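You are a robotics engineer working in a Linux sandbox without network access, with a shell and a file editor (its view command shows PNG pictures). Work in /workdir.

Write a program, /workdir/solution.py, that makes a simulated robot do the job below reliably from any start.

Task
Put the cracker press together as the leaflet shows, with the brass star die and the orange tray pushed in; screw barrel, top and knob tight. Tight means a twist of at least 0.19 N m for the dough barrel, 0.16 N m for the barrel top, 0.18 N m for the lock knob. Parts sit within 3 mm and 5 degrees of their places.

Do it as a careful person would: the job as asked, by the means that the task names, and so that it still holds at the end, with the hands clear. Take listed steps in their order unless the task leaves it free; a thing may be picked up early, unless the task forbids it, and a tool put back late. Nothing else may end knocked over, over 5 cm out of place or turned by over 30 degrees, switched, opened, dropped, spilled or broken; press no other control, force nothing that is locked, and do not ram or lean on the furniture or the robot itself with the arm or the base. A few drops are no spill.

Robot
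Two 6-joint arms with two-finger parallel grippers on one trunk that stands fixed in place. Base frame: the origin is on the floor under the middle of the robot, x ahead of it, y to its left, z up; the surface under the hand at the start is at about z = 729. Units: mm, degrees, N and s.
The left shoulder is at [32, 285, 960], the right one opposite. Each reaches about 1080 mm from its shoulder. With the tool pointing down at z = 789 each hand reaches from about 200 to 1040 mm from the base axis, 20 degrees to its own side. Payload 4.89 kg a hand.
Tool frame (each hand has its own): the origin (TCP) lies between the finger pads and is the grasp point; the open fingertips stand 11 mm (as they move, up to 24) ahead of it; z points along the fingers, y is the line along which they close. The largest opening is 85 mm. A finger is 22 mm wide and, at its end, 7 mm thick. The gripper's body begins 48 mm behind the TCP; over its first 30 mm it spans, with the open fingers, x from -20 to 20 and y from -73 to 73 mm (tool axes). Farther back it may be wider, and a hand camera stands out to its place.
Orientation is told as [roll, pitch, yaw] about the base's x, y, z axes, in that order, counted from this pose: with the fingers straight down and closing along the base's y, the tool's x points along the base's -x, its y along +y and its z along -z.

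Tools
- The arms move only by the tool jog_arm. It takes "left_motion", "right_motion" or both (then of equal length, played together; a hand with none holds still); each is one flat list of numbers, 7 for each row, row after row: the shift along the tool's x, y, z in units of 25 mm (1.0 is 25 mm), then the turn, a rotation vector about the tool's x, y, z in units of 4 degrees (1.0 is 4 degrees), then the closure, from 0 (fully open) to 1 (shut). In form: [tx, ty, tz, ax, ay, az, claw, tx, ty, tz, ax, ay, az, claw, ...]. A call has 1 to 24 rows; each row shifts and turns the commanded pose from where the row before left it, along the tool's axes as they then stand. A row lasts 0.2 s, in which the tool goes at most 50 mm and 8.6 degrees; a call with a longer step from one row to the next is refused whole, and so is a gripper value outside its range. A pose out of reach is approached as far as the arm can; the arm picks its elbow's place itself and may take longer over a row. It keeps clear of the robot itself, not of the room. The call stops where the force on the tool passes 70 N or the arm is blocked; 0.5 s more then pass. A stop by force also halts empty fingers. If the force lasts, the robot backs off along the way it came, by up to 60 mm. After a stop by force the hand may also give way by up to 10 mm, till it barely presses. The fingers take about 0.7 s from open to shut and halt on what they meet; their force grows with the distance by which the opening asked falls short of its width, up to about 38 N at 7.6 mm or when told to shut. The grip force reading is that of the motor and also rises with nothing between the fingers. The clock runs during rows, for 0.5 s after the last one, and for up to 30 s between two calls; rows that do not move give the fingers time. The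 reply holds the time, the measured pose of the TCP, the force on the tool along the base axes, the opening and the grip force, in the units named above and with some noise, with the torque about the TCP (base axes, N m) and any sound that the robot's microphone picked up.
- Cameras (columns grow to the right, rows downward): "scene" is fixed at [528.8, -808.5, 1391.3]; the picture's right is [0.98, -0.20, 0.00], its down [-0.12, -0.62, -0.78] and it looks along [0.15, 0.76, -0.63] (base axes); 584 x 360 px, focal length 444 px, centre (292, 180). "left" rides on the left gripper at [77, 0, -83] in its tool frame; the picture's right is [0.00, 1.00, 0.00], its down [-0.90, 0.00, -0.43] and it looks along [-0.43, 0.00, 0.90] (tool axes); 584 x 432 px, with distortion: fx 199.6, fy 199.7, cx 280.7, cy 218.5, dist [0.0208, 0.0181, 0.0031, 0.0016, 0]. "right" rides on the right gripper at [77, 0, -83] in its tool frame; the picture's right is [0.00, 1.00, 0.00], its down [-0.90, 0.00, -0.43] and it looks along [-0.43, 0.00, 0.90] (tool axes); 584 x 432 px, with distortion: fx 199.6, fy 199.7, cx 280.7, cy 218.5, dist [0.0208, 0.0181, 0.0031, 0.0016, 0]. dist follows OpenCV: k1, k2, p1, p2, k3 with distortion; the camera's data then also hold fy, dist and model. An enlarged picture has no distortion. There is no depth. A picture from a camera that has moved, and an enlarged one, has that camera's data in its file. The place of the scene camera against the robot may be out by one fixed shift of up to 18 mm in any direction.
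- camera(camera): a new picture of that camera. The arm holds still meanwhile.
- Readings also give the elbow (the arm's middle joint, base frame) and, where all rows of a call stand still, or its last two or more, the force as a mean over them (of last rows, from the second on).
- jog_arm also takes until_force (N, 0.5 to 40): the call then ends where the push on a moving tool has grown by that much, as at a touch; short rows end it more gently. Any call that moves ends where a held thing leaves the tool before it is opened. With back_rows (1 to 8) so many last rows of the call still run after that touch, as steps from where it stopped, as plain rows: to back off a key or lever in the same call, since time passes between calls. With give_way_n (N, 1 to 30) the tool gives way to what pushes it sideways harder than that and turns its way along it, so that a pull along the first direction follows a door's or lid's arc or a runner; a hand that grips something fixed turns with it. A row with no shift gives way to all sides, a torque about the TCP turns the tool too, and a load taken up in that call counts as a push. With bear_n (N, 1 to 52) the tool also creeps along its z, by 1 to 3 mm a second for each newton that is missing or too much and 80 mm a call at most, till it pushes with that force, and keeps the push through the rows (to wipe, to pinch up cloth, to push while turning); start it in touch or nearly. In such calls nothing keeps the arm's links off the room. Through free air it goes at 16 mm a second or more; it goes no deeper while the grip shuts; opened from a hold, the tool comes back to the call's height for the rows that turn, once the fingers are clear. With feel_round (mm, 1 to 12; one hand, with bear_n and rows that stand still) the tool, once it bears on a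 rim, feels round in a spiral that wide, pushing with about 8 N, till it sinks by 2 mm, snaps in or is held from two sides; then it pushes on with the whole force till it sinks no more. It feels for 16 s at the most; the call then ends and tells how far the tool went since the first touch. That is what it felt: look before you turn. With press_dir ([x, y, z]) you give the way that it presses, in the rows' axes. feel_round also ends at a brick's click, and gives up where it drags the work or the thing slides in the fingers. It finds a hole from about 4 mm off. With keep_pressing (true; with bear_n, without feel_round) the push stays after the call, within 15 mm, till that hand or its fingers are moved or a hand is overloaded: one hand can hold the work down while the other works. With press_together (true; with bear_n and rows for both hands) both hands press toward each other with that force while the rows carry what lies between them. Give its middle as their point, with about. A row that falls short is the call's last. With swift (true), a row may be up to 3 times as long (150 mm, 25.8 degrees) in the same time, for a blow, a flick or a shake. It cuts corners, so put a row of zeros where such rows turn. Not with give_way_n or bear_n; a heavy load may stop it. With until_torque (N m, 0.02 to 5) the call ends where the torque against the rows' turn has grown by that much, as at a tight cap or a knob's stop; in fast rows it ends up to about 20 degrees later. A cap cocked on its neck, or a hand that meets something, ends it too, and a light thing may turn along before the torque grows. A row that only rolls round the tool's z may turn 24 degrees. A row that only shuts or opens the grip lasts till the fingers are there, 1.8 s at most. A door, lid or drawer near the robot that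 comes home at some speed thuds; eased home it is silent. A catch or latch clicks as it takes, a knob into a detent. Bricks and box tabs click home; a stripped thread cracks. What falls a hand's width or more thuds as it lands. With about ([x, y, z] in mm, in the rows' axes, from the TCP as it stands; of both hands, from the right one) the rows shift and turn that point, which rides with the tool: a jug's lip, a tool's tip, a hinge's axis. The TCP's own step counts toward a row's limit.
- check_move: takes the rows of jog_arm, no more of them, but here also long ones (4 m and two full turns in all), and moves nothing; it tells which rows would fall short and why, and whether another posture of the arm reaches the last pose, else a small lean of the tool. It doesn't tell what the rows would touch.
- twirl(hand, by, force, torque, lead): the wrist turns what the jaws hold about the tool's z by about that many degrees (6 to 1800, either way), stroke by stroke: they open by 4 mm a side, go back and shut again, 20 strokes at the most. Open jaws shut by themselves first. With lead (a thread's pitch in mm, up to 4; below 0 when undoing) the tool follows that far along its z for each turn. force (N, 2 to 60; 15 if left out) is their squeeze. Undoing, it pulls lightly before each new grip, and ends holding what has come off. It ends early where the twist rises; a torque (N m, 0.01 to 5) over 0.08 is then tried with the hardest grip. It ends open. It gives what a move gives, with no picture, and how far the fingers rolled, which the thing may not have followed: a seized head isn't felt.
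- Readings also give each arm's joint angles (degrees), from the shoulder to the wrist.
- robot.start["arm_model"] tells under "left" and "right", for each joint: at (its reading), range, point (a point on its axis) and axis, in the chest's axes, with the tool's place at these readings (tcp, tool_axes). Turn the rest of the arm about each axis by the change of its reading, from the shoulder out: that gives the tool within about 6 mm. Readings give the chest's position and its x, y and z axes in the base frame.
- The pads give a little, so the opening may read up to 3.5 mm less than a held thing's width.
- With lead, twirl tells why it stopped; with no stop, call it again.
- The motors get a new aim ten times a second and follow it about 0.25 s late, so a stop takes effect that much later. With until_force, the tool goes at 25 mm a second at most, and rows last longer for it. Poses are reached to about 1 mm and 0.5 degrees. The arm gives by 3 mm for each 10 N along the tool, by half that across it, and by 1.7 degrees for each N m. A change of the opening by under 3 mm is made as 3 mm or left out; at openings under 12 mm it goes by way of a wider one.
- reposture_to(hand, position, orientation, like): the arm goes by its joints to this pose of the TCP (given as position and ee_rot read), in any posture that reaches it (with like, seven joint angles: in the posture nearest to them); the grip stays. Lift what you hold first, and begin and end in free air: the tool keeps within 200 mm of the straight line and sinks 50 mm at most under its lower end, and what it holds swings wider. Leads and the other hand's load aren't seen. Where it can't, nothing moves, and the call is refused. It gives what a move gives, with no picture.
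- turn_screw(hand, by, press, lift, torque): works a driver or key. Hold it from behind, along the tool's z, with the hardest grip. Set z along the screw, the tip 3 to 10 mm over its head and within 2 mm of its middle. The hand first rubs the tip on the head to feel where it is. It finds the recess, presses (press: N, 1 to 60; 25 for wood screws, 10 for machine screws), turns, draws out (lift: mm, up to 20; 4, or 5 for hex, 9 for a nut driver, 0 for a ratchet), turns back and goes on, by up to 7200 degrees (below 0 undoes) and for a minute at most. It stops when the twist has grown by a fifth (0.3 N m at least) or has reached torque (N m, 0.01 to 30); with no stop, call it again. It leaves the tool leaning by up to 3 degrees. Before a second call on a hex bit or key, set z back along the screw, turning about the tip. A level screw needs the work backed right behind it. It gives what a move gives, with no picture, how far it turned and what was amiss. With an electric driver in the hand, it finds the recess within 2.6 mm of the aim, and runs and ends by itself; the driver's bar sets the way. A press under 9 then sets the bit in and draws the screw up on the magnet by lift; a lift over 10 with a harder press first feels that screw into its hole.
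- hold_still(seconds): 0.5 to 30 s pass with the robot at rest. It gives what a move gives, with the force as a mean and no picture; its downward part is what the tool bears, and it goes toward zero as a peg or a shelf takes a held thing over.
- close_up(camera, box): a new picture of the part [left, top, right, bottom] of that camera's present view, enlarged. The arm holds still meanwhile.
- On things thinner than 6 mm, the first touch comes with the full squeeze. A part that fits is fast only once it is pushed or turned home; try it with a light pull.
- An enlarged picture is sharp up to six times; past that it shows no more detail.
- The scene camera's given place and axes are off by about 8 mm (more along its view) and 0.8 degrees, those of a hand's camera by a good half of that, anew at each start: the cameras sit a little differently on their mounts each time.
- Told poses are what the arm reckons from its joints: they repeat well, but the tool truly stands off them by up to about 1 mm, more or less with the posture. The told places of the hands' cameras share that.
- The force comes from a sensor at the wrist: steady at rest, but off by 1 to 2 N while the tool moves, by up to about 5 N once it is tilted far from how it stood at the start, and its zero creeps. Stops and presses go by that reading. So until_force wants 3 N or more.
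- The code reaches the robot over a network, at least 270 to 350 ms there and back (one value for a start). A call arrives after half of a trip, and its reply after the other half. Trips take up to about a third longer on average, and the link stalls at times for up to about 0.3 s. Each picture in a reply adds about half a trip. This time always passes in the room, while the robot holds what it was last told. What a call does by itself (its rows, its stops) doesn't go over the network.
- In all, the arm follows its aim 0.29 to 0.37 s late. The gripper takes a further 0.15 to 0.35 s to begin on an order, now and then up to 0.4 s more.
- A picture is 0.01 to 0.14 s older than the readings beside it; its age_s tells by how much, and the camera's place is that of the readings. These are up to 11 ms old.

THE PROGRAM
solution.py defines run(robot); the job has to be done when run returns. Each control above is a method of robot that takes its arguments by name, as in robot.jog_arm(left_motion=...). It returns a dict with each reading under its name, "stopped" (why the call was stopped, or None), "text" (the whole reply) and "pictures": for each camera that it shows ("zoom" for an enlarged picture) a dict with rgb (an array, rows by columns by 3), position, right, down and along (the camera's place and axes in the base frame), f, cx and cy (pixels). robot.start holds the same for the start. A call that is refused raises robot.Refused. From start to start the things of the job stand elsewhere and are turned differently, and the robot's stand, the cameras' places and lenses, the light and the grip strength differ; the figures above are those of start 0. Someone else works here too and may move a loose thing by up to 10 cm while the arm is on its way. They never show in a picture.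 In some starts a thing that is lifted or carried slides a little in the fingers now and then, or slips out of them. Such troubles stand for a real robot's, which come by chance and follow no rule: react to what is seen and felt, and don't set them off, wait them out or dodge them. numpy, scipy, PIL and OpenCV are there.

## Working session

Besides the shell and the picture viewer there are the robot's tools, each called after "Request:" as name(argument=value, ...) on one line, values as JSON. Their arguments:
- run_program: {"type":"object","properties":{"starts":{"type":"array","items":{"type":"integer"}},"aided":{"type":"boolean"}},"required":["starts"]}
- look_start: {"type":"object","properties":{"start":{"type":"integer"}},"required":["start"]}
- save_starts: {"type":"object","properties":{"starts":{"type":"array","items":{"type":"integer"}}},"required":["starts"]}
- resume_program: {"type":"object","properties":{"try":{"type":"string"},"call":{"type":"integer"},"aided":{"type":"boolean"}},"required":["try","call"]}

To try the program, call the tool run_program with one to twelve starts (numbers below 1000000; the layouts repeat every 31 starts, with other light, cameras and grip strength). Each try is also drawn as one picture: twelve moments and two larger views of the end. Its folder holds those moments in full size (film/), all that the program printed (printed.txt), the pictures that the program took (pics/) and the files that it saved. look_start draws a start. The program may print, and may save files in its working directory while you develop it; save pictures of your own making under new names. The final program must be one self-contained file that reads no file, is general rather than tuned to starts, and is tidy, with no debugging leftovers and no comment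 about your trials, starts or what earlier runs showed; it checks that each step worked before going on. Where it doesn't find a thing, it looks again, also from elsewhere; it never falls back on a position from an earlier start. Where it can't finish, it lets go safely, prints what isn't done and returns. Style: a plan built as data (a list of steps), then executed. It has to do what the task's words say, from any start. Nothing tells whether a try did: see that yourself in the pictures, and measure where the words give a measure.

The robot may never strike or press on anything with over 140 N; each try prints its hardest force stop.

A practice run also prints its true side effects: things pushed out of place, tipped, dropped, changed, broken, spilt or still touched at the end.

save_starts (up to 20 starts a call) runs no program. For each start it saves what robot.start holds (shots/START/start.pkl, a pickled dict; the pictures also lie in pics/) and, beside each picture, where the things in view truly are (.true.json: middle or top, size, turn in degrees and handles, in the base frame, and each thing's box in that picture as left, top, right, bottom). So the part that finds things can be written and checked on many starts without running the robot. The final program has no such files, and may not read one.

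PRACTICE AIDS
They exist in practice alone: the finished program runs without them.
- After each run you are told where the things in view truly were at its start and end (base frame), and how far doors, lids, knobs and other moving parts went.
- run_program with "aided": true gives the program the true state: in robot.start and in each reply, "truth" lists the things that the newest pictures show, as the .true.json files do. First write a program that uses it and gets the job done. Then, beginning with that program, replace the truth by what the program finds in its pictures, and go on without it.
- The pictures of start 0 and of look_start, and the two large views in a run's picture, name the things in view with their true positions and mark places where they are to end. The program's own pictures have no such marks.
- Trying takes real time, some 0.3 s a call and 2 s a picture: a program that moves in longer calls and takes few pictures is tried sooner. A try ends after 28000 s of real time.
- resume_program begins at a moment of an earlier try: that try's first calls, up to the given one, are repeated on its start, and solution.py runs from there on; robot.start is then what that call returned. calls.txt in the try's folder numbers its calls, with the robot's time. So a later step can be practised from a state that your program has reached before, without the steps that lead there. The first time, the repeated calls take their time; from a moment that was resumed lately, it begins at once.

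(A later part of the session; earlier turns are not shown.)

```bash
cd /workdir && cat src/06_finding.py src/07_grips.py; cat dev/lg dev/tq; cat dev/mk.py
```

```text
# ----------------------------------------------------------------- finding

CREDIBLE = 0.45


def scan_table(arm):
    """Pictures of an arm's half of the table."""
    arm.other.park()
    size = np.tile(arm.cell.lenses[arm.side]["rgb"].shape[1::-1], 2)
    views = []
    for x, y, lean in (640, 310, 14), (770, 260, 25), (770, 40, 25), (640, 90, 14):
        station = (x, -arm.inward * y, 1090) + arm.cell.chance.uniform(-15, 15, 3)
        arm.travel(pointing_down(station) @ turn(Y, -lean))
        views += [arm.enlarge(size * (left, 0, left + 0.55, 0.55)) for left in (0.035, 0.41)]
    return views


def look_round(arm, point, radius, distance, stations):
    """Pictures of a ball from stations of bearing, lean and wrist roll, never twice from quite the same places."""
    arm.other.park()
    views = []
    for bearing, lean, *roll in stations:
        bearing += arm.bearing(point) + arm.cell.chance.uniform(-12, 12)
        arm.face(point, slant(bearing, lean), distance, *roll)
        views.append(arm.photograph(point, radius))
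    return views


def leeway_of(thing):
    return LEVEL if thing.shape is BOARD or thing.name == "stand" else FREE


def spot(thing, views, low, high):
    """Note where a thing is if the views show it between two corners of the table; tells whether they do."""
    pose, quality = search(thing, views, low, high, leeway_of(thing))
    if quality > 0.8 * CREDIBLE:
        thing.put(pose)
    return quality > 0.8 * CREDIBLE


def settle(cell, thing):
    """Bring a thing that is seen a little above or within its support to rest on it."""
    gap = cell.clearance(carry(thing.pose, thing.shape.points), 0, [thing])
    if abs(gap) < 4 and thing is not cell.stand:
        thing.put(shift(0, 0, -gap) @ thing.pose)


def work_area(cell):
    corners = np.vstack([carry(board.pose, BOARD.corners) for board in cell.boards])[:, :2]
    return corners.min(0) - 130, (place(cell.things["leaflet"].pose)[0] + 60, corners[:, 1].max() + 130)


def calibrate(cell, scans):
    """Measure on the stand how each camera sits on its hand, and on the table how it renders colours."""
    stand, views = cell.stand, list(scans)
    for arm in reversed(cell.arms):
        stations = (0, 12, -150), (70, 35, -75), (0, 45, 0), (-70, 35, 75), (0, 12, 150)
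        views += look_round(arm, stand.middle, 120, 300, stations)
    for reach in 10, 3:
        stand.put(fit(stand, stand.pose, views, LEVEL, reach, calibrate=cell.arms)[0])
    cell.table = stand.pose[2, 3]
    for arm in cell.arms:
        own = [view for view in views if view.arm is arm]
        tones = np.vstack([view.tones[::8, ::8].reshape(-1, 3) for view in own])
        arm.cast = (np.median(tones[own[0].likeness("table", tones) > 0.2], 0) - TINTS["table"][0]) * (0, 1, 1)
    if min(fit(stand, stand.pose, [view], FIXED, 2)[1] for view in views[len(scans):]) < 0.8 * CREDIBLE:
        raise Trouble("the views of the stand disagree")


def survey(cell):
    """Find everything on the table."""
    for arm in cell.arms:
        arm.mount, arm.cast = np.zeros(6), np.zeros(3)
    views = [view for arm in cell.arms for view in scan_table(arm)]
    for thing in cell.things.values():
        thing.put(None)
    if not spot(cell.stand, views, (520, -480), (1080, 600)):
        raise Trouble("the stand is not to be seen")
    y = cell.stand.middle[1]
    areas = {"left board": ((520, y), (1080, 640)), "right board": ((520, -520), (1080, y)),
             "leaflet": ((960, y - 200), (1170, y + 200))}
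    spot(cell.things["leaflet"], views, *areas["leaflet"])
    calibrate(cell, views)
    for name, area in areas.items():
        if not spot(cell.things[name], views, *area):
            raise Trouble(f"the {name} is not to be seen")
        settle(cell, cell.things[name])
    cell.left_wall = max(cell.left_wall, cell.things["left board"].middle[1] + 370)
    for thing in cell.things.values():
        if thing.pose is None:
            spot(thing, views, *work_area(cell))


def study(cell, thing):
    """Measure a thing from close by where it is thought to be; tells whether it is there."""
    if thing.pose is None:
        return False
    size = thing.shape.radius
    thing.views = look_round(cell.nearest_arm(thing.middle), thing.middle, size + 18, 190 + size, [(-55, 35), (55, 35)])
    pose, _ = best_fit(thing, twins(thing, thing.pose), thing.views, leeway_of(thing), 5 + size / 15)
    pose, quality = fit(thing, pose, thing.views, leeway_of(thing), 2)
    if quality > CREDIBLE:
        thing.put(pose)
    return quality > CREDIBLE


def seek_nearby(cell, thing):
    if thing.pose is None:
        return False
    point = np.r_[thing.middle[:2], cell.table]
    views = look_round(cell.nearest_arm(point), point, 170, 400, [(-70, 30), (0, 15), (70, 30)])
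    return spot(thing, views, point[:2] - 140, point[:2] + 140)


def seek_everywhere(cell, thing):
    return spot(thing, [view for arm in cell.arms for view in scan_table(arm)], *work_area(cell))


def locate(cell, thing):
    """Measure where a thing is now, looking farther and farther from where it last was."""
    if not (study(cell, thing) or any(seek(cell, thing) and study(cell, thing) for seek in (seek_nearby, seek_everywhere))):
        raise Trouble(f"the {thing.name} is not to be found")


# ------------------------------------------------------------------- grips
# A grip is a pose of the tool in a thing's frame. The fingers always close at right angles to the thing's z.

WIDTHS = {"stand": 64, "tray": 75.5, "star die": 40, "barrel": 44, "plunger": 12, "top": 54, "handle": 24, "knob": 27.5}
GAP = 13        # by how much the fingers open wider than a thing
STANDOFF = 50   # from how far the hand goes straight to a thing, and a thing straight down


def grips_at(name, point, pitch, depth, yaw=0):
    """The two grips, camera above and below, that lean by pitch and have a point depth behind the fingertips."""
    grip = pointing_down(point, yaw) @ turn(Y, pitch) @ shift(0, 0, depth - fingertip(WIDTHS[name]))
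    return [grip, grip @ turn(Z, 180)]


def down_to(name, level, pitches, yaws=(0,), y=0):
    """Grips whose fingers reach to a level of the thing."""
    return [grip for pitch, a in zip(pitches, np.radians(np.abs(pitches))) for yaw in yaws
            for grip in grips_at(name, (0, y, level + np.copysign(11 * np.sin(a), np.cos(a)) + 10 * np.cos(a)), pitch, 10, yaw)]


def across(name, level, beyond, pitches):
    """Grips whose fingers cross the thing's axis at a level and reach that far beyond it."""
    return [grip for pitch, a in zip(pitches, np.radians(pitches))
            for grip in grips_at(name, (0, 0, level), pitch, (beyond - 11 * abs(np.cos(a))) / np.sin(a))]


STYLES = {
    "stand": [turn(X, cant, 75 * Z) @ grip for x in (0, -40, 40) for pitch in range(-45, 46, 15)
              for cant in (0, -12, 12) for grip in grips_at("stand", (x, 0, 75), pitch, 20)],
    "tray": down_to("tray", 7, (0, -12, 12, -25, 25, -38, 38), (90,), -41) + down_to("tray", 4, (20, 35), (90,)),
    "star die": down_to("star die", 5.5, (0, 12, 24), (0, 20, 40)) + down_to("star die", 2.5, (24, 36), (0, 20, 40)),
    "barrel": (down_to("barrel", 66, (0, 15, 30)) + across("barrel", 54, 18, range(45, 121, 15))
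               + across("barrel", 63, 13, (135,))),
    "plunger": down_to("plunger", 84, (0, 15, 30, 45)) + across("plunger", 55, 9, range(45, 136, 15)),
    "top": down_to("top", 2.5, (0, 15, 30, 45)) + down_to("top", 19.5, (135,)),
    "handle": down_to("handle", 3, (0, 15, 30, 45)),
    "knob": down_to("knob", 3, (0, 15, 30, 45)) + down_to("knob", 14.5, (135,)),
}

# Less sure grips, for a thing that lies awkwardly.
MAKESHIFTS = {
    "stand": [turn(X, cant, 75 * Z) @ grip for x in (-40, 40) for pitch in range(-60, 61, 20)
              for cant in (-22, 22) for grip in grips_at("stand", (x, 0, 75), pitch, 20)],
    "tray": [grip for y in (-35, 0) for grip in down_to("tray", 9, range(-45, 46, 15), (90,), y)],
    "star die": down_to("star die", 6, (0, 24, 36), (10, 40)) + down_to("star die", 2.5, (48,), (10, 40)),
    "barrel": (down_to("barrel", 82, (0, 25, 50)) + across("barrel", 50, 9, range(45, 136, 15))
               + across("barrel", 75, 11, range(45, 136, 15))),
    "plunger": [grip for level in (35, 55, 85) for grip in across("plunger", level, 5.5, range(45, 136, 15))],
    "top": down_to("top", 7, (0, 20, 40, 60)) + down_to("top", 12, (120, 135, 150)),
    "handle": down_to("handle", 7, (0, 20, 40, 55)) + [shift(30, 0, 0) @ grip for grip in down_to("handle", 6, (-30, 0, 30))],
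    "knob": down_to("knob", 6.5, (0, 20, 35, 50)) + down_to("knob", 11, (130, 145)),
}

# For each thing, one row for each style of grip and one column for each turn that leaves the thing as it was.
GRIPS = {name: np.array([[turn(Z, a) @ style for a in range(0, 360, max(SYMMETRY[name], 15))]
                         for style in STYLES[name] + MAKESHIFTS[name]]) for name in STYLES}

Move = collections.namedtuple("Move", "cost arm grip goal")


def grip_costs(cell, thing, path, ignore=()):
    """For each arm and grip, the cost of holding a thing along a path and of taking or leaving it at the path's end."""
    grips, width = GRIPS[thing.name].reshape(-1, 4, 4), WIDTHS[thing.name]
    stages = [(pose @ grips, width) for pose in reversed(path)]
    stages += [(path[-1] @ grips @ shift(0, 0, -back), min(width + GAP, WIDEST)) for back in (0, STANDOFF)]
    costs = np.tile((np.degrees(np.arccos(np.clip(-stages[0][0][:, 2, 2], -1, 1))) / 15) ** 2, (2, 1))
    for arm, cost in zip(cell.arms, costs):
        for poses, _ in stages:
            posture = arm.posture(poses)
            fine = posture.fine & (posture.stretch < 0.98) & (np.abs(posture.rolls(poses)) < ROLL_LIMIT - 8)
            cost += np.where(fine, posture.strain / len(stages), np.inf)
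        for poses, opening in stages:
            usable = np.isfinite(cost)
            if usable.any():
                room = arm.clearance(poses[usable], opening, [thing, arm.other, *ignore])
                cost[usable] += np.where(room > 1.2, 8 / (np.abs(room) + 1), np.inf)
    costs = costs.reshape(2, *GRIPS[thing.name].shape[:2])
    costs[:, len(STYLES[thing.name]):] += 20
    return costs


def resting_costs(cell, thing, pose):
    """The costs of the grips that take a thing straight up from a pose, or set it straight down there."""
    return grip_costs(cell, thing, [shift(0, 0, STANDOFF) @ pose, pose])


def best_move(cell, thing, takes, leaves, goal):
    """The cheapest way to take a thing and leave it at a goal, from the costs of the grips at both ends."""
    total = takes.min(2) + leaves.min(2)
    side, style = np.unravel_index(total.argmin(), total.shape)
    take, leave, grips = takes[side, style].argmin(), leaves[side, style].argmin(), GRIPS[thing.name][style]
    return Move(total.min(), cell.arms[side], grips[take], goal @ grips[leave] @ inverse(grips[take]))


def stopovers(cell, thing, avoid):
    """For each way that a thing can rest, the handiest free place on each board that is not near a point to avoid."""
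    lying = [rest for rest in RESTS[thing.name] if 85 < rest < 100 and SYMMETRY[thing.name] == 1]
    turns = [turn(Z, yaw) for yaw in range(0, SYMMETRY[thing.name], 45)]
    turns += [turn(Z, yaw) @ turn(X, rest) for rest in lying for yaw in range(0, 360, 45)]
    for turned, board in itertools.product(turns, cell.boards):
        pose = turned @ shift(-thing.shape.middle)
        pose[2, 3] += BOARD.height - carry(pose, thing.shape.corners)[:, 2].min()
        spots = carry(board.pose, [(x, y, 0) for x in range(-60, 61, 20) for y in range(-100, 101, 20)])
        skin = spots[:, None] + carry(pose, thing.shape.skin)
        inside = (BOARD.corners.max(0) - np.abs(carry(inverse(board.pose), skin)))[..., :2].min((1, 2))
        room = np.min([other.shape.distance(carry(inverse(other.pose), skin)).min(1)
                       for other in cell.obstacles([thing, *cell.boards])], 0)
        if avoid is not None:
            room = np.minimum(room, np.linalg.norm((skin - avoid)[..., :2], axis=2).min(1) - 90)
        reach = np.max([arm.distance(spots) for arm in cell.arms], 0)
        merit = 3 * np.minimum(room, 50) + 2 * np.minimum(inside, 30) - np.maximum(reach, 780)
        free = (room > 15) & (inside > 6)
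        if free.any():
            yield shift(spots[free][merit[free].argmax()]) @ pose


def best_stopover(cell, thing, takes, leaves=None, avoid=None):
    """The best move to a place on a board; with leaves, its cost includes that of going on from there."""
    moves = []
    for pose in stopovers(cell, thing, avoid):
        there = resting_costs(cell, thing, pose)
        onward = there.min() if leaves is None else min((there.min(2) + leaves.min(2)).min(), 150 + there.min())
        move = best_move(cell, thing, takes, there, pose)
        moves.append(move._replace(cost=move.cost + onward + tilt(pose) / 6))
    return min(moves, key=lambda move: move.cost, default=Move(np.inf, None, None, None))

#!/bin/bash
# lg run step [from] [to]
awk -v s="$2" '/^== /{f=($2==s)} f' /workdir/runs/$1/log.txt | grep -v 'face.travel\|park.travel\|scan_table.travel\|take.grip\|regrip.grip\|regrip.spin\|regrip.glide\|take.travel\|let_go.glide' | sed 's/  */ /g; s/\[ /[/g; s/ \]/]/g; s/stopped in row//; s/(\(left\|right\) hand)//; s/the torque grew.*/TORQUE/; s/true //' | awk '!(/study/ && p==$3){print} {p=(/study/)?$3:""}' | cut -c1-${W:-170} | sed -n "${3:-1},${4:-400}p"
#!/bin/bash
# torque trace of a step: kind roll-yaw:z:torque
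awk -v s="$2" '/^== /{f=($2==s)} f' /workdir/runs/$1/log.txt | python -c "
import sys,re
o=''
for l in sys.stdin:
    m=re.match(r'(\d+) \d+s (\w) (\S+) \d+ \[(.*?)\] \[(.*?)\] F \[(.*?)\] Tz (\S+) w (\S+)',l)
    if l.startswith('!!'): o+='\n'+l.strip()
    elif '#' in l and 'study stand' not in l and 'anchor' not in l: o+='\n'+re.sub(' +',' ',l.strip())
    elif m:
        k=m[3]; yaw=float(m[5].split()[2])
        if 'clasp' in k: o+=f'\n{m[1]} grip w{m[8]} z{m[4].split()[2]} {yaw:.0f}:{m[7]}'
        elif k.endswith('twist') and 'regrip' not in k: o+=f' {yaw:.0f}:{m[7]}'
        elif k.endswith('spin') and 'regrip' not in k and 'init' not in k: o+=f' S{yaw:.0f}:{m[7]}'+'!'*('stopped' in l)
print(o.replace(':0.',':.').replace('-0.','-.'))"
# mk.py [run first_step] [last_step]
import sys,glob,pickle,base64
src=''.join(open(f).read() for f in sorted(glob.glob('/workdir/src/[01]*.py')))
a=sys.argv[1:]
if a==['final']: open('/workdir/solution.py','w').write(src); sys.exit()
extra=''
if a and a[-1].endswith('.py'): extra=open(a.pop()).read()
res=None;first=0
if len(a)>=2:
    first=int(a[1]); S=pickle.load(open(f'/workdir/runs/{a[0]}/dev.pkl','rb'))['states'][first]; import json; S['lens']={h:json.load(open(glob.glob(f'/workdir/runs/*_{a[0][4:]}/pics/000_{h}.json')[0])) for h in('left','right')}; res=base64.b64encode(pickle.dumps(S)); print('resume',a[0],'call',S['n']); a=a[2:]
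last=int(a[0])+1 if a else None
open('/workdir/solution.py','w').write(src+open('/workdir/dev/wrap.py').read()+f'RESUME={res!r}\nPLAN=PLAN[{first}:{last}]\n'+extra)
```

```bash
cd /workdir && cat dev/wrap.py; bash dev/lg 035_start8 9 1 60
```

```text
# ======== development wrapper
import pickle,time,base64,traceback,sys
np.set_printoptions(precision=1,suppress=True,linewidth=200)
TN={'stand':'press stand','tray':'catch tray','top':'barrel top','handle':'plunger handle','knob':'lock knob','barrel':'dough barrel','left board':'press parts board','right board':'press parts board','leaflet':'press leaflet'}
class Abort(Exception): pass
class D: limit=2400; most=1; troubles=0; n=0; f=open('log.txt','w'); truth={}; views=[]; states={}; cell=None; fits=[]
def L(*a): print(*a,file=D.f,flush=True)
def state(cell):
    ref=lambda c:None if c is None else getattr(c,'side',None) or c.name
    return dict(n=D.n,table=cell.table,wall=cell.left_wall,things={n:(t.offset,ref(t.carrier)) for n,t in cell.things.items()},arms=[dict(mount=a.mount,cast=a.cast,opening=a.opening,aim=a.aim) for a in cell.arms],reading={k:v for k,v in cell.reading.items() if k not in('pictures','truth','text')})
_call=Cell.call
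def call(self,control,**k):
    if self.reading['clock']-self.robot.start['clock']>D.limit or D.troubles>D.most: raise Abort
    r=_call(self,control,**k); D.n+=1
    for t in r.get('truth') or []:
        if 'centre' in t and 'board' not in t['name']: D.truth[t['name']]=dict(t,n=D.n)
    for h in('left','right'):
        if h+'_motion' in k:
            o={a:(round(b,2) if isinstance(b,float) else b) for a,b in k.items() if 'motion' not in a and a!='press_dir'}
            ex=[l for l in r['text'].split('\n') if not l.startswith(('left_','right_','chest','clock','left joints','right joints'))]
            ex=' '.join(ex).replace('the force on the tool changed by as much as was asked','TOUCH').split('; the commanded')[0]
            fr=[f.name for f in traceback.extract_stack(limit=7)[:-1] if f.name not in('play','inner')][-2:]
            p=np.array(r[h+'_position'])-(0,0,self.table)
            L(D.n,f"{r['clock']:.0f}s",h[0],'.'.join(fr),len(k[h+'_motion'])//7,p,np.array(r[h+'_ee_rot']),'F',np.array(r[h+'_ft_force']),'Tz',r[h+'_torque'][2],'w',r[h+'_width'],r[h+'_grasp_force'] if 'clasp' in fr else '',*o.values(),ex[:200])
    return r
Cell.call=call
_vi=View.__init__
def vi(self,picture,arm):
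    _vi(self,picture,arm); self.id=len(D.views); self.n=D.n
    D.views.append(dict(side=arm.side,state=state(arm.cell),truth=dict(D.truth),pic=dict(picture,rgb=cv2.imencode('.jpg',np.asarray(picture['rgb'])[...,::-1],[1,96,cv2.IMWRITE_JPEG_SAMPLING_FACTOR,cv2.IMWRITE_JPEG_SAMPLING_FACTOR_444])[1])))
View.__init__=vi
def tell(tag,thing,pose,q,views,args=None):
    if pose is None: return L('   #',tag,thing.name,'none')
    t=D.truth.get(TN.get(thing.name,thing.name)); m=carry(pose,thing.shape.middle); s=''
    if t and t['n']>=min(v.n for v in views): s=f"err {m-t['centre']} true tilt {t.get('tilt')} yaw {t.get('yaw')}"
    D.fits.append(dict(tag=tag,name=thing.name,pose=pose,q=q,views=[(v.id,v.camera) for v in views],args=args))
    L(f'   #{len(D.fits)-1}',tag,thing.name,f'q {q:.2f}',m-(0,0,D.cell.table),f'tilt {tilt(pose):.1f} yaw {heading(pose[:3,0]):.1f}',s)
def logged(f):
    def inner(thing,pose,views,*a,**k):
        r=f(thing,pose,views,*a,**k); c=sys._getframe(1).f_code.co_name
        if c not in('best_fit','search','<listcomp>'): tell(c,thing,*r,views,(pose,a))
        return r
    return inner
fit,best_fit=logged(fit),logged(best_fit)
_search=search
def search(thing,views,*a,**k):
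    r=_search(thing,views,*a,**k); tell('search',thing,*r,views); return r
_co=carry_out
def carry_out(cell,title,*a):
    D.cell=cell; i=[s[0] for s in PLAN0].index(title)
    if RESUME and not D.states:
        S=pickle.loads(base64.b64decode(RESUME)); D.n=S['n']; cell.lenses={h:dict(d,rgb=np.zeros((432,584,3))) for h,d in S['lens'].items()}; cell.table,cell.left_wall=S['table'],S['wall']
        for n,(o,c) in S['things'].items(): cell.things[n].offset=o; cell.things[n].carrier=cell.things[c] if c else None
        for arm,d in zip(cell.arms,S['arms']): arm.__dict__.update(d)
    D.states[i]=state(cell); L('==',i,title,D.n,f'cpu {time.process_time():.0f}')
    try: return _co(cell,title,*a)
    finally: pickle.dump(dict(views=D.views,states=D.states,fits=D.fits),open('dev.pkl','wb'))
_fh=free_hands
def free_hands(cell):
    L('!!',sys.exc_info()[1]); D.troubles+=sys.exc_info()[1] is not None and not any(w in str(sys.exc_info()[1]) for w in('slipped','slid ','no longer')); _fh(cell)
_run=run
def run(robot):
    try: _run(robot)
    except Abort: print('ABORT')
PLAN0=PLAN
== 9 put the handle on the shank 408 cpu 32
 #117 study stand q 0.79 [838. 235.6 46.7] tilt 0.0 yaw -168.5 err [1. -0.4 0.1] tilt 0 yaw -169.0
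 #119 study handle q 0.83 [745.1 45.9 17.] tilt 0.3 yaw 16.3 err [1.1 -0.1 0.3] tilt 0 yaw 16.0
 #121 take handle q 0.79 [746.8 46.8 14.6] tilt 0.4 yaw 16.3 err [2.8 0.8 -2.1] tilt 0 yaw 16.0
 #122 take handle q 0.81 [745.2 46.3 16.7] tilt 0.2 yaw 16.2 err [1.2 0.3 0.] tilt 0 yaw 16.0
420 1068s l reach_for.glide 14 [745.2 46.1 34.7] [0.4 -0.2 16.3] F [0.3 -0.4 0.8] Tz 0.03 w 37.6 5 
421 1070s l clasp.grip 1 [745.2 46.1 34.8] [0.4 -0.2 16.3] F [0.7 0.3 0.9] Tz 0.03 w 23.9 18.6 
422 1073s l pick_up.glide 12 [745.4 46. 85.1] [0.4 -0.2 16.3] F [0.3 0.1 -0.2] Tz 0.01 w 23.9 
423 1078s l insert.travel 22 [842.8 215.6 282.5] [0.1 -0.1 10.5] F [0.2 0.2 0.4] Tz 0.01 w 23.9 
 #123 anchor_views top q 0.74 [841.7 216.8 179.5] tilt 0.0 yaw -96.5 err [0.7 0.8 -1.2] tilt 0 yaw -28.0
 #124 measure_load handle q 0.38 [841.9 215.4 263.3] tilt 1.2 yaw 10.5 err [-0.1 -0.6 -0.4] tilt 0 yaw 11.0
 #125 measure_load handle q 0.38 [841.9 215.4 263.3] tilt 1.4 yaw 10.5 err [-0.1 -0.6 -0.4] tilt 0 yaw 11.0
427 1087s l insert.glide 6 [842.8 216.3 267.2] [0.1 -0.1 10.5] F [0.2 0.5 0.9] Tz 0.01 w 23.9 6 
 #126 anchor_views top q 0.77 [841.5 216.6 180.] tilt 0.0 yaw -96.5 err [0.5 0.6 -0.6] tilt 0 yaw -28.0
 #127 measure_load handle q 0.41 [841.8 216.1 248.8] tilt 1.3 yaw 10.5 err [-0.2 0.1 0.1] tilt 0 yaw 11.0
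 #128 measure_load handle q 0.43 [841.8 216.1 248.8] tilt 1.5 yaw 10.5 err [-0.2 0.1 0.1] tilt 0 yaw 11.0
!! the handle has slid in the fingers
431 1096s l withdraw.glide 5 [842.7 216.4 269.1] [0.1 -0.1 10.5] F [0.6 0.4 0.4] Tz 0.02 w 23.9 15 
432 1102s l set_down.travel 24 [694.8 425.1 129.] [0.1 -0.3 89.9] F [0.6 0. 1.1] Tz 0.03 w 23.9 
433 1104s l set_down.travel 4 [694.7 425.5 83.5] [0.1 -0.3 89.9] F [0.7 -0.3 0.3] Tz 0.04 w 23.9 
 #129 measure_load handle q 0.91 [694.8 424.4 65.4] tilt 0.8 yaw 89.9 err [-0.2 -0.6 0.8] tilt 0 yaw 90.0
435 1108s l set_down.glide 12 [694.6 427.3 44.] [0.5 0.2 89.9] F [0.6 0.1 0.5] Tz 0.03 w 23.9 4 
436 1111s l set_down.glide 20 [694.3 426.9 35.2] [0.4 0.2 89.9] F [-0.1 0.1 1.8] Tz 0.01 w 23.9 3.5  11 : TOUCH
437 1112s l let_go.grip 1 [694.3 427. 35.2] [0.7 0.7 90.] F [0.9 0. 0.3] Tz 0.03 w 36.3 
 #130 study stand q 0.80 [837.5 235.9 46.9] tilt 0.0 yaw -168.7 err [0.5 -0.1 0.2] tilt 0 yaw -169.0
 #132 study handle q 0.80 [693.6 426. 16.8] tilt 1.4 yaw 89.9 err [-0.4 -0. 0.1] tilt 0 yaw 90.0
 #134 take handle q 0.80 [694.1 426.8 15.6] tilt 1.4 yaw 89.9 err [0.1 0.8 -1.] tilt 0 yaw 90.0
 #135 take handle q 0.80 [694. 425.6 16.8] tilt 0.9 yaw 90.0 err [-0. -0.4 0.1] tilt 0 yaw 90.0
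451 1152s l reach_for.glide 13 [694.1 425.8 34.7] [-0.9 -0.2 90.1] F [0.7 0. 0.7] Tz 0.02 w 36.3 5 
452 1154s l clasp.grip 1 [694.2 425.8 34.8] [-0.9 -0.2 90.1] F [1.1 0.4 0.8] Tz 0.02 w 23.9 20.3 
453 1157s l pick_up.glide 12 [693.9 425.6 84.4] [-0.9 -0.2 90.1] F [0.5 0.1 0.4] Tz -0.02 w 23.9 
454 1163s l insert.travel 24 [824.5 239.6 291.2] [-0.2 -0.5 19.] F [0.4 0.2 0.9] Tz -0.01 w 23.9 
455 1165s l insert.travel 4 [841.9 216. 282.9] [0. -0.3 10.7] F [0.8 0.4 0.6] Tz 0.0 w 23.9 
 #136 anchor_views top q 0.75 [841.7 216.5 179.7] tilt 0.0 yaw -96.7 err [0.7 0.5 -1.] tilt 0 yaw -28.0
 #137 measure_load handle q 0.36 [842. 215.9 264.1] tilt 0.5 yaw 10.6 err [-0. -0.1 0.5] tilt 1 yaw 11.0
 #138 measure_load handle q 0.37 [843.8 216.7 264.4] tilt 6.2 yaw 10.7 err [1.8 0.7 0.8] tilt 1 yaw 11.0
459 1174s l insert.glide 6 [842. 216.2 268.7] [0. -0.3 10.7] F [0.6 -0.3 0.9] Tz 0.02 w 23.9 6 
 #139 anchor_views top q 0.77 [841.6 216.5 179.8] tilt 0.0 yaw -96.7 err [0.6 0.5 -0.8] tilt 0 yaw -28.0
 #140 measure_load handle q 0.40 [841.9 216. 250.2] tilt 0.5 yaw 10.6 err [-0.1 -0. 0.5] tilt 1 yaw 11.0
 #141 measure_load handle q 0.41 [841.9 215.9 250.2] tilt 0.6 yaw 10.6 err [-0.1 -0.1 0.5] tilt 1 yaw 11.0
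!! the handle has slid in the fingers
463 1183s l withdraw.glide 5 [842.1 216.3 268.5] [0. -0.2 10.2] F [0.2 -0.1 0.8] Tz 0.0 w 23.9 15 
464 1189s l set_down.travel 24 [694.1 426.6 129.7] [0. -0.1 90.1] F [0.3 0.2 0.5] Tz 0.01 w 23.9 
465 1190s l set_down.travel 4 [694. 426.6 84.1] [0. -0.1 90.1] F [0.5 -0.1 1.] Tz 0.01 w 23.9 
 #142 measure_load handle q 0.91 [694. 425.9 65.9] tilt 0.6 yaw 90.0 err [-0. -1.1 0.2] tilt 1 yaw 90.0
467 1194s l set_down.glide 12 [693.3 426.8 43.9] [-0.1 0.6 90.1] F [0.2 -0.2 0.9] Tz 0.01 w 23.9 4 
468 1198s l set_down.glide 20 [693.2 426.6 35.] [-0.2 0.4 90.1] F [0.5 -0.1 1.] Tz -0.01 w 23.9 3.5  11 : TOUCH
469 1199s l let_go.grip 1 [693.2 426.7 35.] [-0.2 0.4 90.1] F [0.5 0.5 0.9] Tz 0.0 w 36.3 
 #143 study stand q 0.80 [837.4 235.8 46.8] tilt 0.0 yaw -168.6 err [0.4 -0.2 0.2] tilt 0 yaw -169.0
 #145 study handle q 0.79 [693. 426.6 17.] tilt 0.8 yaw 90.1 err [-0. -0.4 0.4] tilt 0 yaw 90.0
 #147 take handle q 0.84 [693.1 425.6 15.6] tilt 0.7 yaw 90.1 err [0.1 -1.4 -1.] tilt 0 yaw 90.0
 #148 take handle q 0.81 [693.1 426.8 16.8] tilt 0.7 yaw 90.1 err [0.1 -0.2 0.1] tilt 0 yaw 90.0
484 1242s l reach_for.glide 13 [693.6 427. 34.6] [0.8 0. -89.9] F [0.1 -0.2 0.9] Tz 0.01 w 36.3 5 
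485 1243s l clasp.grip 1 [693.6 427. 34.7] [0.8 0. -89.9] F [0.3 -0.3 1.1] Tz 0.01 w 23.9 20.4 
486 1247s l pick_up.glide 12 [693.1 427.1 84.6] [0.8 0. -89.9] F [0.5 -0.3 0.] Tz -0.01 w 23.9 
487 1252s l insert.travel 24 [776.5 309.3 290.1] [0.2 0. -35.] F [0.3 0.1 0.2] Tz 0.01 w 23.9 
488 1256s l insert.travel 13 [841.3 217.1 282.4] [0.2 0.1 10.1] F [-0.2 -0.3 1.3] Tz 0.02 w 23.9 
 #149 anchor_views top q 0.75 [841.3 216.4 180.] tilt 0.0 yaw -96.6 err [0.3 0.4 -0.6] tilt 0 yaw -28.0
 #150 measure_load handle q 0.42 [841.7 217.1 263.9] tilt 1.4 yaw -169.8 err [-0.3 0.1 0.2] tilt 1 yaw -170.0
 #151 measure_load handle q 0.41 [841.7 217.1 263.9] tilt 1.6 yaw -169.8 err [-0.3 0.1 0.2] tilt 1 yaw -170.0
```

```bash
cd /workdir && cat src/05_vision.py
```

```text
# ------------------------------------------------------------------ vision

# How far a fit may take a pose: along x, y and z, and round them.
FREE = (20, 20, 20, 25, 25, 25)
LEVEL = (20, 20, 20, 0.01, 0.01, 25)
SHIFTING = (3, 3, 3, 0.01, 0.01, 0.01)
FIXED = (0.01,) * 6


def sample(image, spots):
    """The image at an array of (column, row) spots."""
    spots = np.asarray(spots, np.float32)
    flat = np.resize(spots, (spots.size // 2000 + 1, 1000, 2))
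    values = cv2.remap(image, flat, None, cv2.INTER_LINEAR, borderMode=cv2.BORDER_REPLICATE)
    return values.reshape(-1, 3)[:spots.size // 2].reshape(*spots.shape[:-1], 3)


class View:
    """An undistorted picture from a hand's camera."""

    def __init__(self, picture, arm):
        self.arm = arm
        self.f, self.centre = picture["f"], np.array([picture["cx"], picture["cy"]]) - 0.5
        self.told = shift(picture["position"])
        self.told[:3, :3] = Rotation.from_matrix(np.c_[picture["right"], picture["down"], picture["along"]]).as_matrix()
        r, g, b = cv2.split(np.log(cv2.GaussianBlur(np.asarray(picture["rgb"], np.float32), (0, 0), 0.9) + 8))
        self.tones = cv2.merge([(r + g + b) / 3, r - g, b - g])
        self.size = np.array(r.shape[::-1])
        self.faint = max(0.008, 2 * np.median(np.linalg.norm(np.diff(self.tones[::9], axis=1), axis=2)))
        arms = [a.spheres(a.pose[None]) for a in arm.cell.arms]
        arms = np.vstack([np.c_[centres[0], radii + 1.5] for centres, radii in arms])
        self.arms = arms[carry(inverse(self.told), arms[:, :3])[:, 2] > arms[:, 3]]
        self.doubt = 0.6
        self.adjust(np.zeros(2))

    def adjust(self, drift):
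        """Set the camera's pose from its mount and from how far this one picture is taken to be off sideways."""
        self.camera = self.told @ nudge(self.arm.mount) @ shift(*drift, 0)

    def anchor(self):
        """Keep the camera where the latest fit has put it."""
        self.told, self.doubt = self.camera @ inverse(nudge(self.arm.mount)), 0.05

    def scale(self, point):
        """Pixels to the mm at a point."""
        return self.f / max(carry(inverse(self.camera), point)[2], 20)

    def project(self, points):
        local = carry(inverse(self.camera), points)
        return local[..., :2] / np.maximum(local[..., 2:], 1) * self.f + self.centre

    def frames(self, spots, margin=-3):
        return ((spots > -margin) & (spots < self.size + margin - 1)).all(-1)

    def shows(self, points, thing=None):
        """Which points are in the picture and hidden neither by an arm nor by any other thing."""
        shown = self.frames(self.project(points))
        eye, points = place(self.camera), points[shown]
        rays, centres = unit(points - eye), self.arms[:, :3] - eye
        along = rays @ centres.T
        nearest = np.minimum(along, np.linalg.norm(points - eye, axis=1)[:, None])
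        clear = ((centres ** 2).sum(1) + nearest * (nearest - 2 * along) > self.arms[:, 3] ** 2).all(1)
        for other in self.arm.cell.things.values():
            if other is not thing and other.pose is not None and other.shape is not BOARD:
                near = clear & (np.linalg.norm(np.cross(rays, other.middle - eye), axis=1) < other.shape.radius)
                if near.any():
                    local = carry(inverse(other.pose), np.vstack([eye, points[near]]))
                    clear[near] = ~other.shape.crossed(local[1:], local[0] - local[1:], -1.2)
        shown[shown] = clear
        return shown

    def likeness(self, name, tones):
        """How much tones look like a thing, from 0 to 1."""
        mean, spread = TINTS[name]
        return np.exp(-0.5 * (((tones - self.arm.cast - mean) / spread) ** 2).sum(-1))

    def ridges(self, slack):
        """For eight directions, a map of how clear an edge runs that way within slack pixels."""
        small = cv2.resize(self.tones, None, fx=2 / slack, fy=2 / slack, interpolation=cv2.INTER_AREA)
        down, right = np.gradient(small, axis=(0, 1))
        xx, xy, yy = [cv2.transform(a * b, np.ones((1, 3))) for a, b in ((right, right), (right, down), (down, down))]
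        power = xx + yy + 1e-9
        maps = []
        for angle in np.radians(np.arange(0, 180, 22.5, dtype=np.float32)):
            c, s = np.cos(angle), np.sin(angle)
            clear = np.maximum(4 * (s * s * xx - 2 * s * c * xy + c * c * yy) - 3 * power, 0) / (power + 0.035 ** 2)
            maps.append(cv2.blur(cv2.dilate(clear, np.ones((3, 3), np.uint8)), (3, 3)))
        return np.array(maps)


class Tracing:
    """The edges of a thing that one view would show, and the edges that the picture has near them."""

    def __init__(self, view, thing, pose):
        self.view, self.thing = view, thing
        shape = thing.shape
        index, out = shape.seen_from(carry(inverse(pose), place(view.camera)))
        weights = shape.share[index] * np.where(out.any(1), 1, 0.5)
        shown = view.shows(carry(pose, shape.points[index]), thing)
        self.points, self.tangents, self.out = shape.points[index[shown]], shape.tangents[index[shown]], out[shown]
        self.weights = weights[shown] / weights.sum()
        self.rim = self.out.any(1)
        self.scale = view.scale(carry(pose, self.points.mean(0))) if shown.any() else 1
        self.sigma = np.hypot(0.8, 0.3 * self.scale)

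    def measure(self, pose, reach):
        """Find the four likeliest edges within reach mm across each sample, and how the samples move with the pose."""
        view, points = self.view, carry(pose, self.points)
        spots = view.project(points)
        along = unit(view.project(carry(pose, self.points + 0.1 * self.tangents)) - spots)
        across = along[:, ::-1] * (-1, 1)
        across[((view.project(carry(pose, self.points + self.out)) - spots) * across).sum(1) < 0] *= -1
        span = int(np.clip(reach * self.scale, 3, 50)) + 3
        lines = spots[:, None] + np.arange(-span, span + 1)[:, None] * across[:, None]
        aside = np.clip(0.6 * self.scale, 1.3, 4)
        strips = sample(view.tones, [lines + k * aside * along[:, None] for k in (-1, 0, 1)])
        tones = strips.mean(0)
        slope = np.linalg.norm(np.diff(tones, axis=1), axis=2)
        skew = (strips[2] - strips[0]) / (2 * aside)
        peak, skew = slope[:, 2:-2], ((skew[:, 2:-3] + skew[:, 3:-2]) ** 2).sum(2)
        clear = (peak >= slope[:, 1:-3]) * (peak > slope[:, 3:-1]) * peak ** 2 / (peak ** 2 + skew + view.faint ** 2)
        rise = np.diff(np.log(slope + 1e-4) + (tones[:, 1:, 0] + tones[:, :-1, 0]) / 2, axis=1)
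        before, after = rise[:, 1:-2], rise[:, 2:-1]
        offsets = np.arange(2.5 - span, span - 2) + np.clip((before + after) / np.maximum(before - after, 0.05) / 2, -1.5, 1.5)
        like = np.sqrt(view.likeness(self.thing.name, tones))
        apt = np.where(self.rim[:, None], (0.15 + like[:, :-5]) * (1 - 0.6 * like[:, 5:]), 0.6) * clear * peak ** 0.3
        best = np.argsort(-apt, axis=1)[:, :4]
        self.offsets, self.clear, self.apt = (np.take_along_axis(a, best, 1) for a in (offsets, clear, apt))
        self.inner, self.across = like[:, span - 3], across
        local = carry(inverse(view.camera), points)
        pull = np.c_[across, -(across * local[:, :2]).sum(1) / local[:, 2]] * view.f / local[:, 2:]
        self.by_camera = -np.c_[pull, np.radians(np.cross(local, pull))]
        pull = pull @ view.camera[:3, :3].T
        self.by_pose = np.c_[pull, np.radians(np.cross(points - carry(pose, self.thing.shape.middle), pull))]

    def targets(self, expected, reach):
        """Where each sample's edge likely lies, given where it is expected, and the weight that this deserves."""
        sigma = max(self.sigma, 0.5 * reach * self.scale)
        odds = self.apt * np.exp(-0.5 * ((self.offsets - expected[:, None]) / sigma) ** 2) + 1e-12
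        total = odds.sum(1)
        return (odds * self.offsets).sum(1) / total, 20 * self.weights * total / (total + 0.1) / (self.sigma * sigma)

    def agreement(self):
        """The shares of the edges that are found in place, and of the outline that has the thing's colour."""
        found = (self.clear * np.exp(-0.25 * (self.offsets / self.sigma) ** 2)).max(1)
        weights = self.weights / ((self.across @ self.across.T) ** 4 @ self.weights + 0.05)
        return np.average(found, weights=weights), np.average(self.inner, weights=weights * self.rim + 1e-9)


def trace(thing, pose, views):
    middle = carry(pose, thing.shape.middle)
    tracings = [Tracing(view, thing, pose) for view in views
                if view.frames(view.project(middle), thing.shape.radius * view.scale(middle))]
    return [tracing for tracing in tracings if tracing.weights.sum() > 0.1]


def fit(thing, pose, views, leeway=FREE, reach=6.0, whole=0.25, calibrate=()):
    """Draw a pose to the edges within reach in the views, and with it the camera mounts of the arms to calibrate.

    Returns the pose and how well the views bear it out, from 0 to 1; for full marks
    one of them has to show the share whole of the thing's edges.
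    """
    arms = list(calibrate)
    stiffness = np.concatenate([leeway, *[(3, 3, 6, 0.5, 0.5, 0.5)] * len(arms), *[[v.doubt] * 2 for v in views]]) ** -2.0
    state = np.concatenate([np.zeros(6), *[arm.mount for arm in arms], np.zeros(2 * len(views))])
    mounts, drifts = state[6:6 + 6 * len(arms)].reshape(-1, 6), state[6 + 6 * len(arms):].reshape(-1, 2)
    for k, reach in enumerate(np.geomspace(reach, 0.6, 7)):
        for view, drift in zip(views, drifts):
            view.adjust(drift)
        if k in (0, 2, 5):
            tracings = trace(thing, pose, views)
        for tracing in tracings:
            tracing.measure(pose, reach)
        slopes = [np.hstack([t.by_pose, *[t.by_camera * (arm is t.view.arm) for arm in arms],
                             *[t.by_camera[:, :2] * (view is t.view) for view in views]]) for t in tracings]
        step = np.zeros(len(state))
        for narrowing in (1, 0.9, 0.8, 0.7, 0.6):
            matrix, vector = np.diag(stiffness), -stiffness * state
            for tracing, slope in zip(tracings, slopes):
                targets, weights = tracing.targets(slope @ step, reach * narrowing)
                matrix += slope.T @ (slope * weights[:, None])
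                vector += slope.T @ (targets * weights)
            step = np.linalg.solve(matrix, vector)
        state += step
        pose = nudge(step[:6], carry(pose, thing.shape.middle)) @ pose
        for arm, mount in zip(arms, mounts):
            arm.mount = mount.copy()
    shares = np.array([tracing.weights.sum() for tracing in tracings])
    edges, colour = shares @ np.reshape([tracing.agreement() for tracing in tracings], (-1, 2)) / (shares.sum() + 0.02)
    return pose, edges * min(1, 0.2 + 1.6 * colour) * min(1, shares.max(initial=0) / whole)


def best_fit(thing, poses, views, leeway=FREE, reach=6.0, whole=0.25):
    """The best fit from several poses; in doubt the thing is taken to be upright."""
    fits = [fit(thing, pose, views, leeway, reach, whole) for pose in poses]
    return max(fits, key=lambda found: found[1] - 0.003 * np.sqrt(tilt(found[0])), default=(None, 0))


def twins(thing, pose):
    """A pose, and those that could be mistaken for it."""
    middle = thing.shape.middle
    poses = [pose]
    if 3 < tilt(pose) < 40:
        poses.append(swing(pose[:3, 2], Z, carry(pose, middle)) @ pose)
    if 180 in RESTS[thing.name]:
        poses.append(pose @ turn(X, 180, middle))
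    if thing.name == "star die":
        poses += [pose @ turn(Z, angle) for angle in (-20, 20)]
    return poses


def likely_spots(thing, views, low, high, pitch):
    """The points of a level grid between two corners where the views show a thing's colour and are not blank."""
    grid = np.moveaxis(np.mgrid[low[0]:high[0]:pitch, low[1]:high[1]:pitch, low[2]:low[2] + 0.5], 0, -1)[:, :, 0]
    votes, voters = np.zeros((2, *grid.shape[:2]))
    window = (int(max(3, 1.5 * thing.shape.radius / pitch)),) * 2
    for view in views:
        spots = view.project(grid)
        tones, framed = sample(view.tones, spots), view.frames(spots)
        contrast = np.maximum(cv2.blur(tones ** 2, window) - cv2.blur(tones, window) ** 2, 0).sum(2)
        votes += framed * view.likeness(thing.name, tones) * np.minimum(contrast / 0.006, 1)
        voters += framed
    votes = ndimage.gaussian_filter(votes / (voters + 0.3), 0.5 * thing.shape.solids[0].corners[:, 1].std() / pitch)
    likely = votes > 0.25 * votes.max()
    return grid[likely], votes[likely] / (votes.max() + 1e-9)


def outline_scores(view, ridges, shape, turns, spots):
    """For each spot of a shape's first solid and each turn about that, how much of its outline lies on edges."""
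    points = shape.points - shape.solids[0].middle
    eyes = (place(view.camera) - spots.mean(0)) @ turns
    a, b = (eyes @ side.T > (points * side).sum(1) for side in (shape.left, shape.right))
    running = np.cumsum(shape.share * np.where(a != b, 1, 0.5 * (shape.sharp & a)), axis=1)
    index = np.array([np.searchsorted(row, row[-1] * np.arange(0.01, 1, 0.02)) for row in running])
    points, tangents = points[index] @ turns.swapaxes(1, 2), shape.tangents[index] @ turns.swapaxes(1, 2)
    along = view.project(points + spots.mean(0) + tangents) - view.project(points + spots.mean(0))
    way = np.round(np.arctan2(along[..., 1], along[..., 0]) * 8 / np.pi).astype(int) % 8
    x, y, z = ((points @ axis).astype(np.float32) + ((spots - place(view.camera)) @ axis).astype(np.float32)[:, None, None]
               for axis in view.camera[:3, :3].T)
    small = ridges.shape[2] / view.size[0]
    column, row = (np.clip(v / z * float(view.f * small) + float((c + 0.5) * small + 1), 0, n + 1).astype(np.int32)
                   for v, c, n in zip((x, y), view.centre, ridges.shape[:0:-1]))
    return np.pad(ridges, ((0, 0), (1, 1), (1, 1)), constant_values=0.2)[way, row, column].mean(2)


def guesses(thing, views, low, high, pitch):
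    """Rough poses of a thing that rests somewhere between two corners of the table, the likeliest first."""
    shape, cell = thing.shape, views[0].arm.cell
    anchor = shape.solids[0].middle
    ridges = functools.cache(lambda v: v.ridges(max(2, 0.8 * pitch * v.scale(np.r_[(low + high) / 2, cell.table]))))
    found = []
    for rest in RESTS[thing.name]:
        yaws = np.arange(0, 360 if rest % 180 else SYMMETRY[thing.name], np.clip(600 / shape.radius, 3, 20))
        turns = np.array([turn(Z, yaw) @ turn(X, rest) for yaw in yaws])
        height = cell.table + 4 - carry(turns[0], shape.corners - anchor)[:, 2].min()
        spots, votes = likely_spots(thing, views, np.r_[low, height], high, pitch)
        patches = (spots[:, :2] - low) // 140 @ (1, 100)
        for patch in np.unique(patches):
            some = spots[patches == patch]
            nearest = sorted(views, key=lambda v: np.abs(v.project(some.mean(0)) / v.size - 0.5).max())[:3]
            scores = np.mean([outline_scores(v, ridges(v), shape, turns[:, :3, :3], some) for v in nearest], 0)
            found += zip(scores.max(1) * votes[patches == patch] ** 0.2, some, turns[scores.argmax(1)])
    chosen = []
    for _, spot, turned in sorted(found, key=lambda guess: -guess[0])[:500]:
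        pose = shift(spot) @ turned @ shift(-anchor)
        new = all(length(carry(pose - other, shape.middle)) > 2.5 * pitch
                  or angle_between(pose[:3, 2], other[:3, 2]) > 25 for other in chosen)
        if new and (shape is BOARD or cell.clearance(carry(pose, shape.skin), 0, [thing]) > -8):
            chosen.append(pose)
            yield pose


def search(thing, views, low, high, leeway=FREE):
    """The best pose of a thing between two corners of the table, and how well the views bear it out."""
    pitch = np.clip(thing.shape.radius / 10, 3, 8)
    for view in views:
        view.adjust(np.zeros(2))
    rough = guesses(thing, views, np.asarray(low, float), np.asarray(high, float), pitch)
    pose, _ = best_fit(thing, list(itertools.islice(rough, 6)), views, leeway, 1.6 * pitch, 0.7)
    return best_fit(thing, [] if pose is None else twins(thing, pose), views, leeway, 4, 0.7)
```

```bash
cd /workdir && cat dev/see.py | head -50; python dev/see.py 035_start8 127
```

```text
exec(open('/workdir/dev/off.py').read())
class Run:
    def __init__(s,name): s.D=pickle.load(open(f'/workdir/runs/{name}/dev.pkl','rb')); s.fits=s.D['fits']
    def cell(s,S,cell=None):
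        cell=cell or Cell(Fake(S['reading'])); cell.reading=S['reading']; cell.table,cell.left_wall=S['table'],S['wall']
        for n,(o,c) in S['things'].items():
            t=cell.things[n]; t.offset=o; t.carrier=None if c is None else cell.things.get(c) or cell.arms[c=='right']
        for arm,d in zip(cell.arms,S['arms']):
            arm.__dict__.update(d); arm.load=next((t for t in cell.things.values() if t.carrier is arm),None); arm.span=arm.read('width')
        return cell
    def views(s,ids):
        cell=None; vs=[]
        for i in ids:
            e=s.D['views'][i]; cell=s.cell(e['state'],cell); rgb=cv2.imdecode(e['pic']['rgb'],1)[...,::-1].copy()
            v=View(dict(e['pic'],rgb=rgb),cell.arms[e['side']=='right']); v.rgb=rgb; v.truth=e['truth']; vs.append(v)
        return cell,vs
    def fit(s,k):
        f=s.fits[k]; cell,vs=s.views([i for i,_ in f['views']])
        for v,(_,c) in zip(vs,f['views']): v.camera=c
        return cell,vs,cell.things[f['name']],f
if __name__=='__main__':
    ims=[]; size=int(os.environ.get('S',300))
    for a in sys.argv[1:]:
        if 'start' in a: R=Run(a); continue
        cell,vs,th,f=R.fit(int(a))
        for v in vs[:4]:
            im=overlay(v,[] if 'RAW' in os.environ else [(th,f['pose'])]) if 'FULL' in os.environ else crop(v,th,f['pose'],size)
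            cv2.putText(im,f"{a} {f['q']:.2f}",(3,14),0,0.5,(255,0,255)); ims.append(im)
    grid(ims,cols=int(os.environ.get('C',5)))
```

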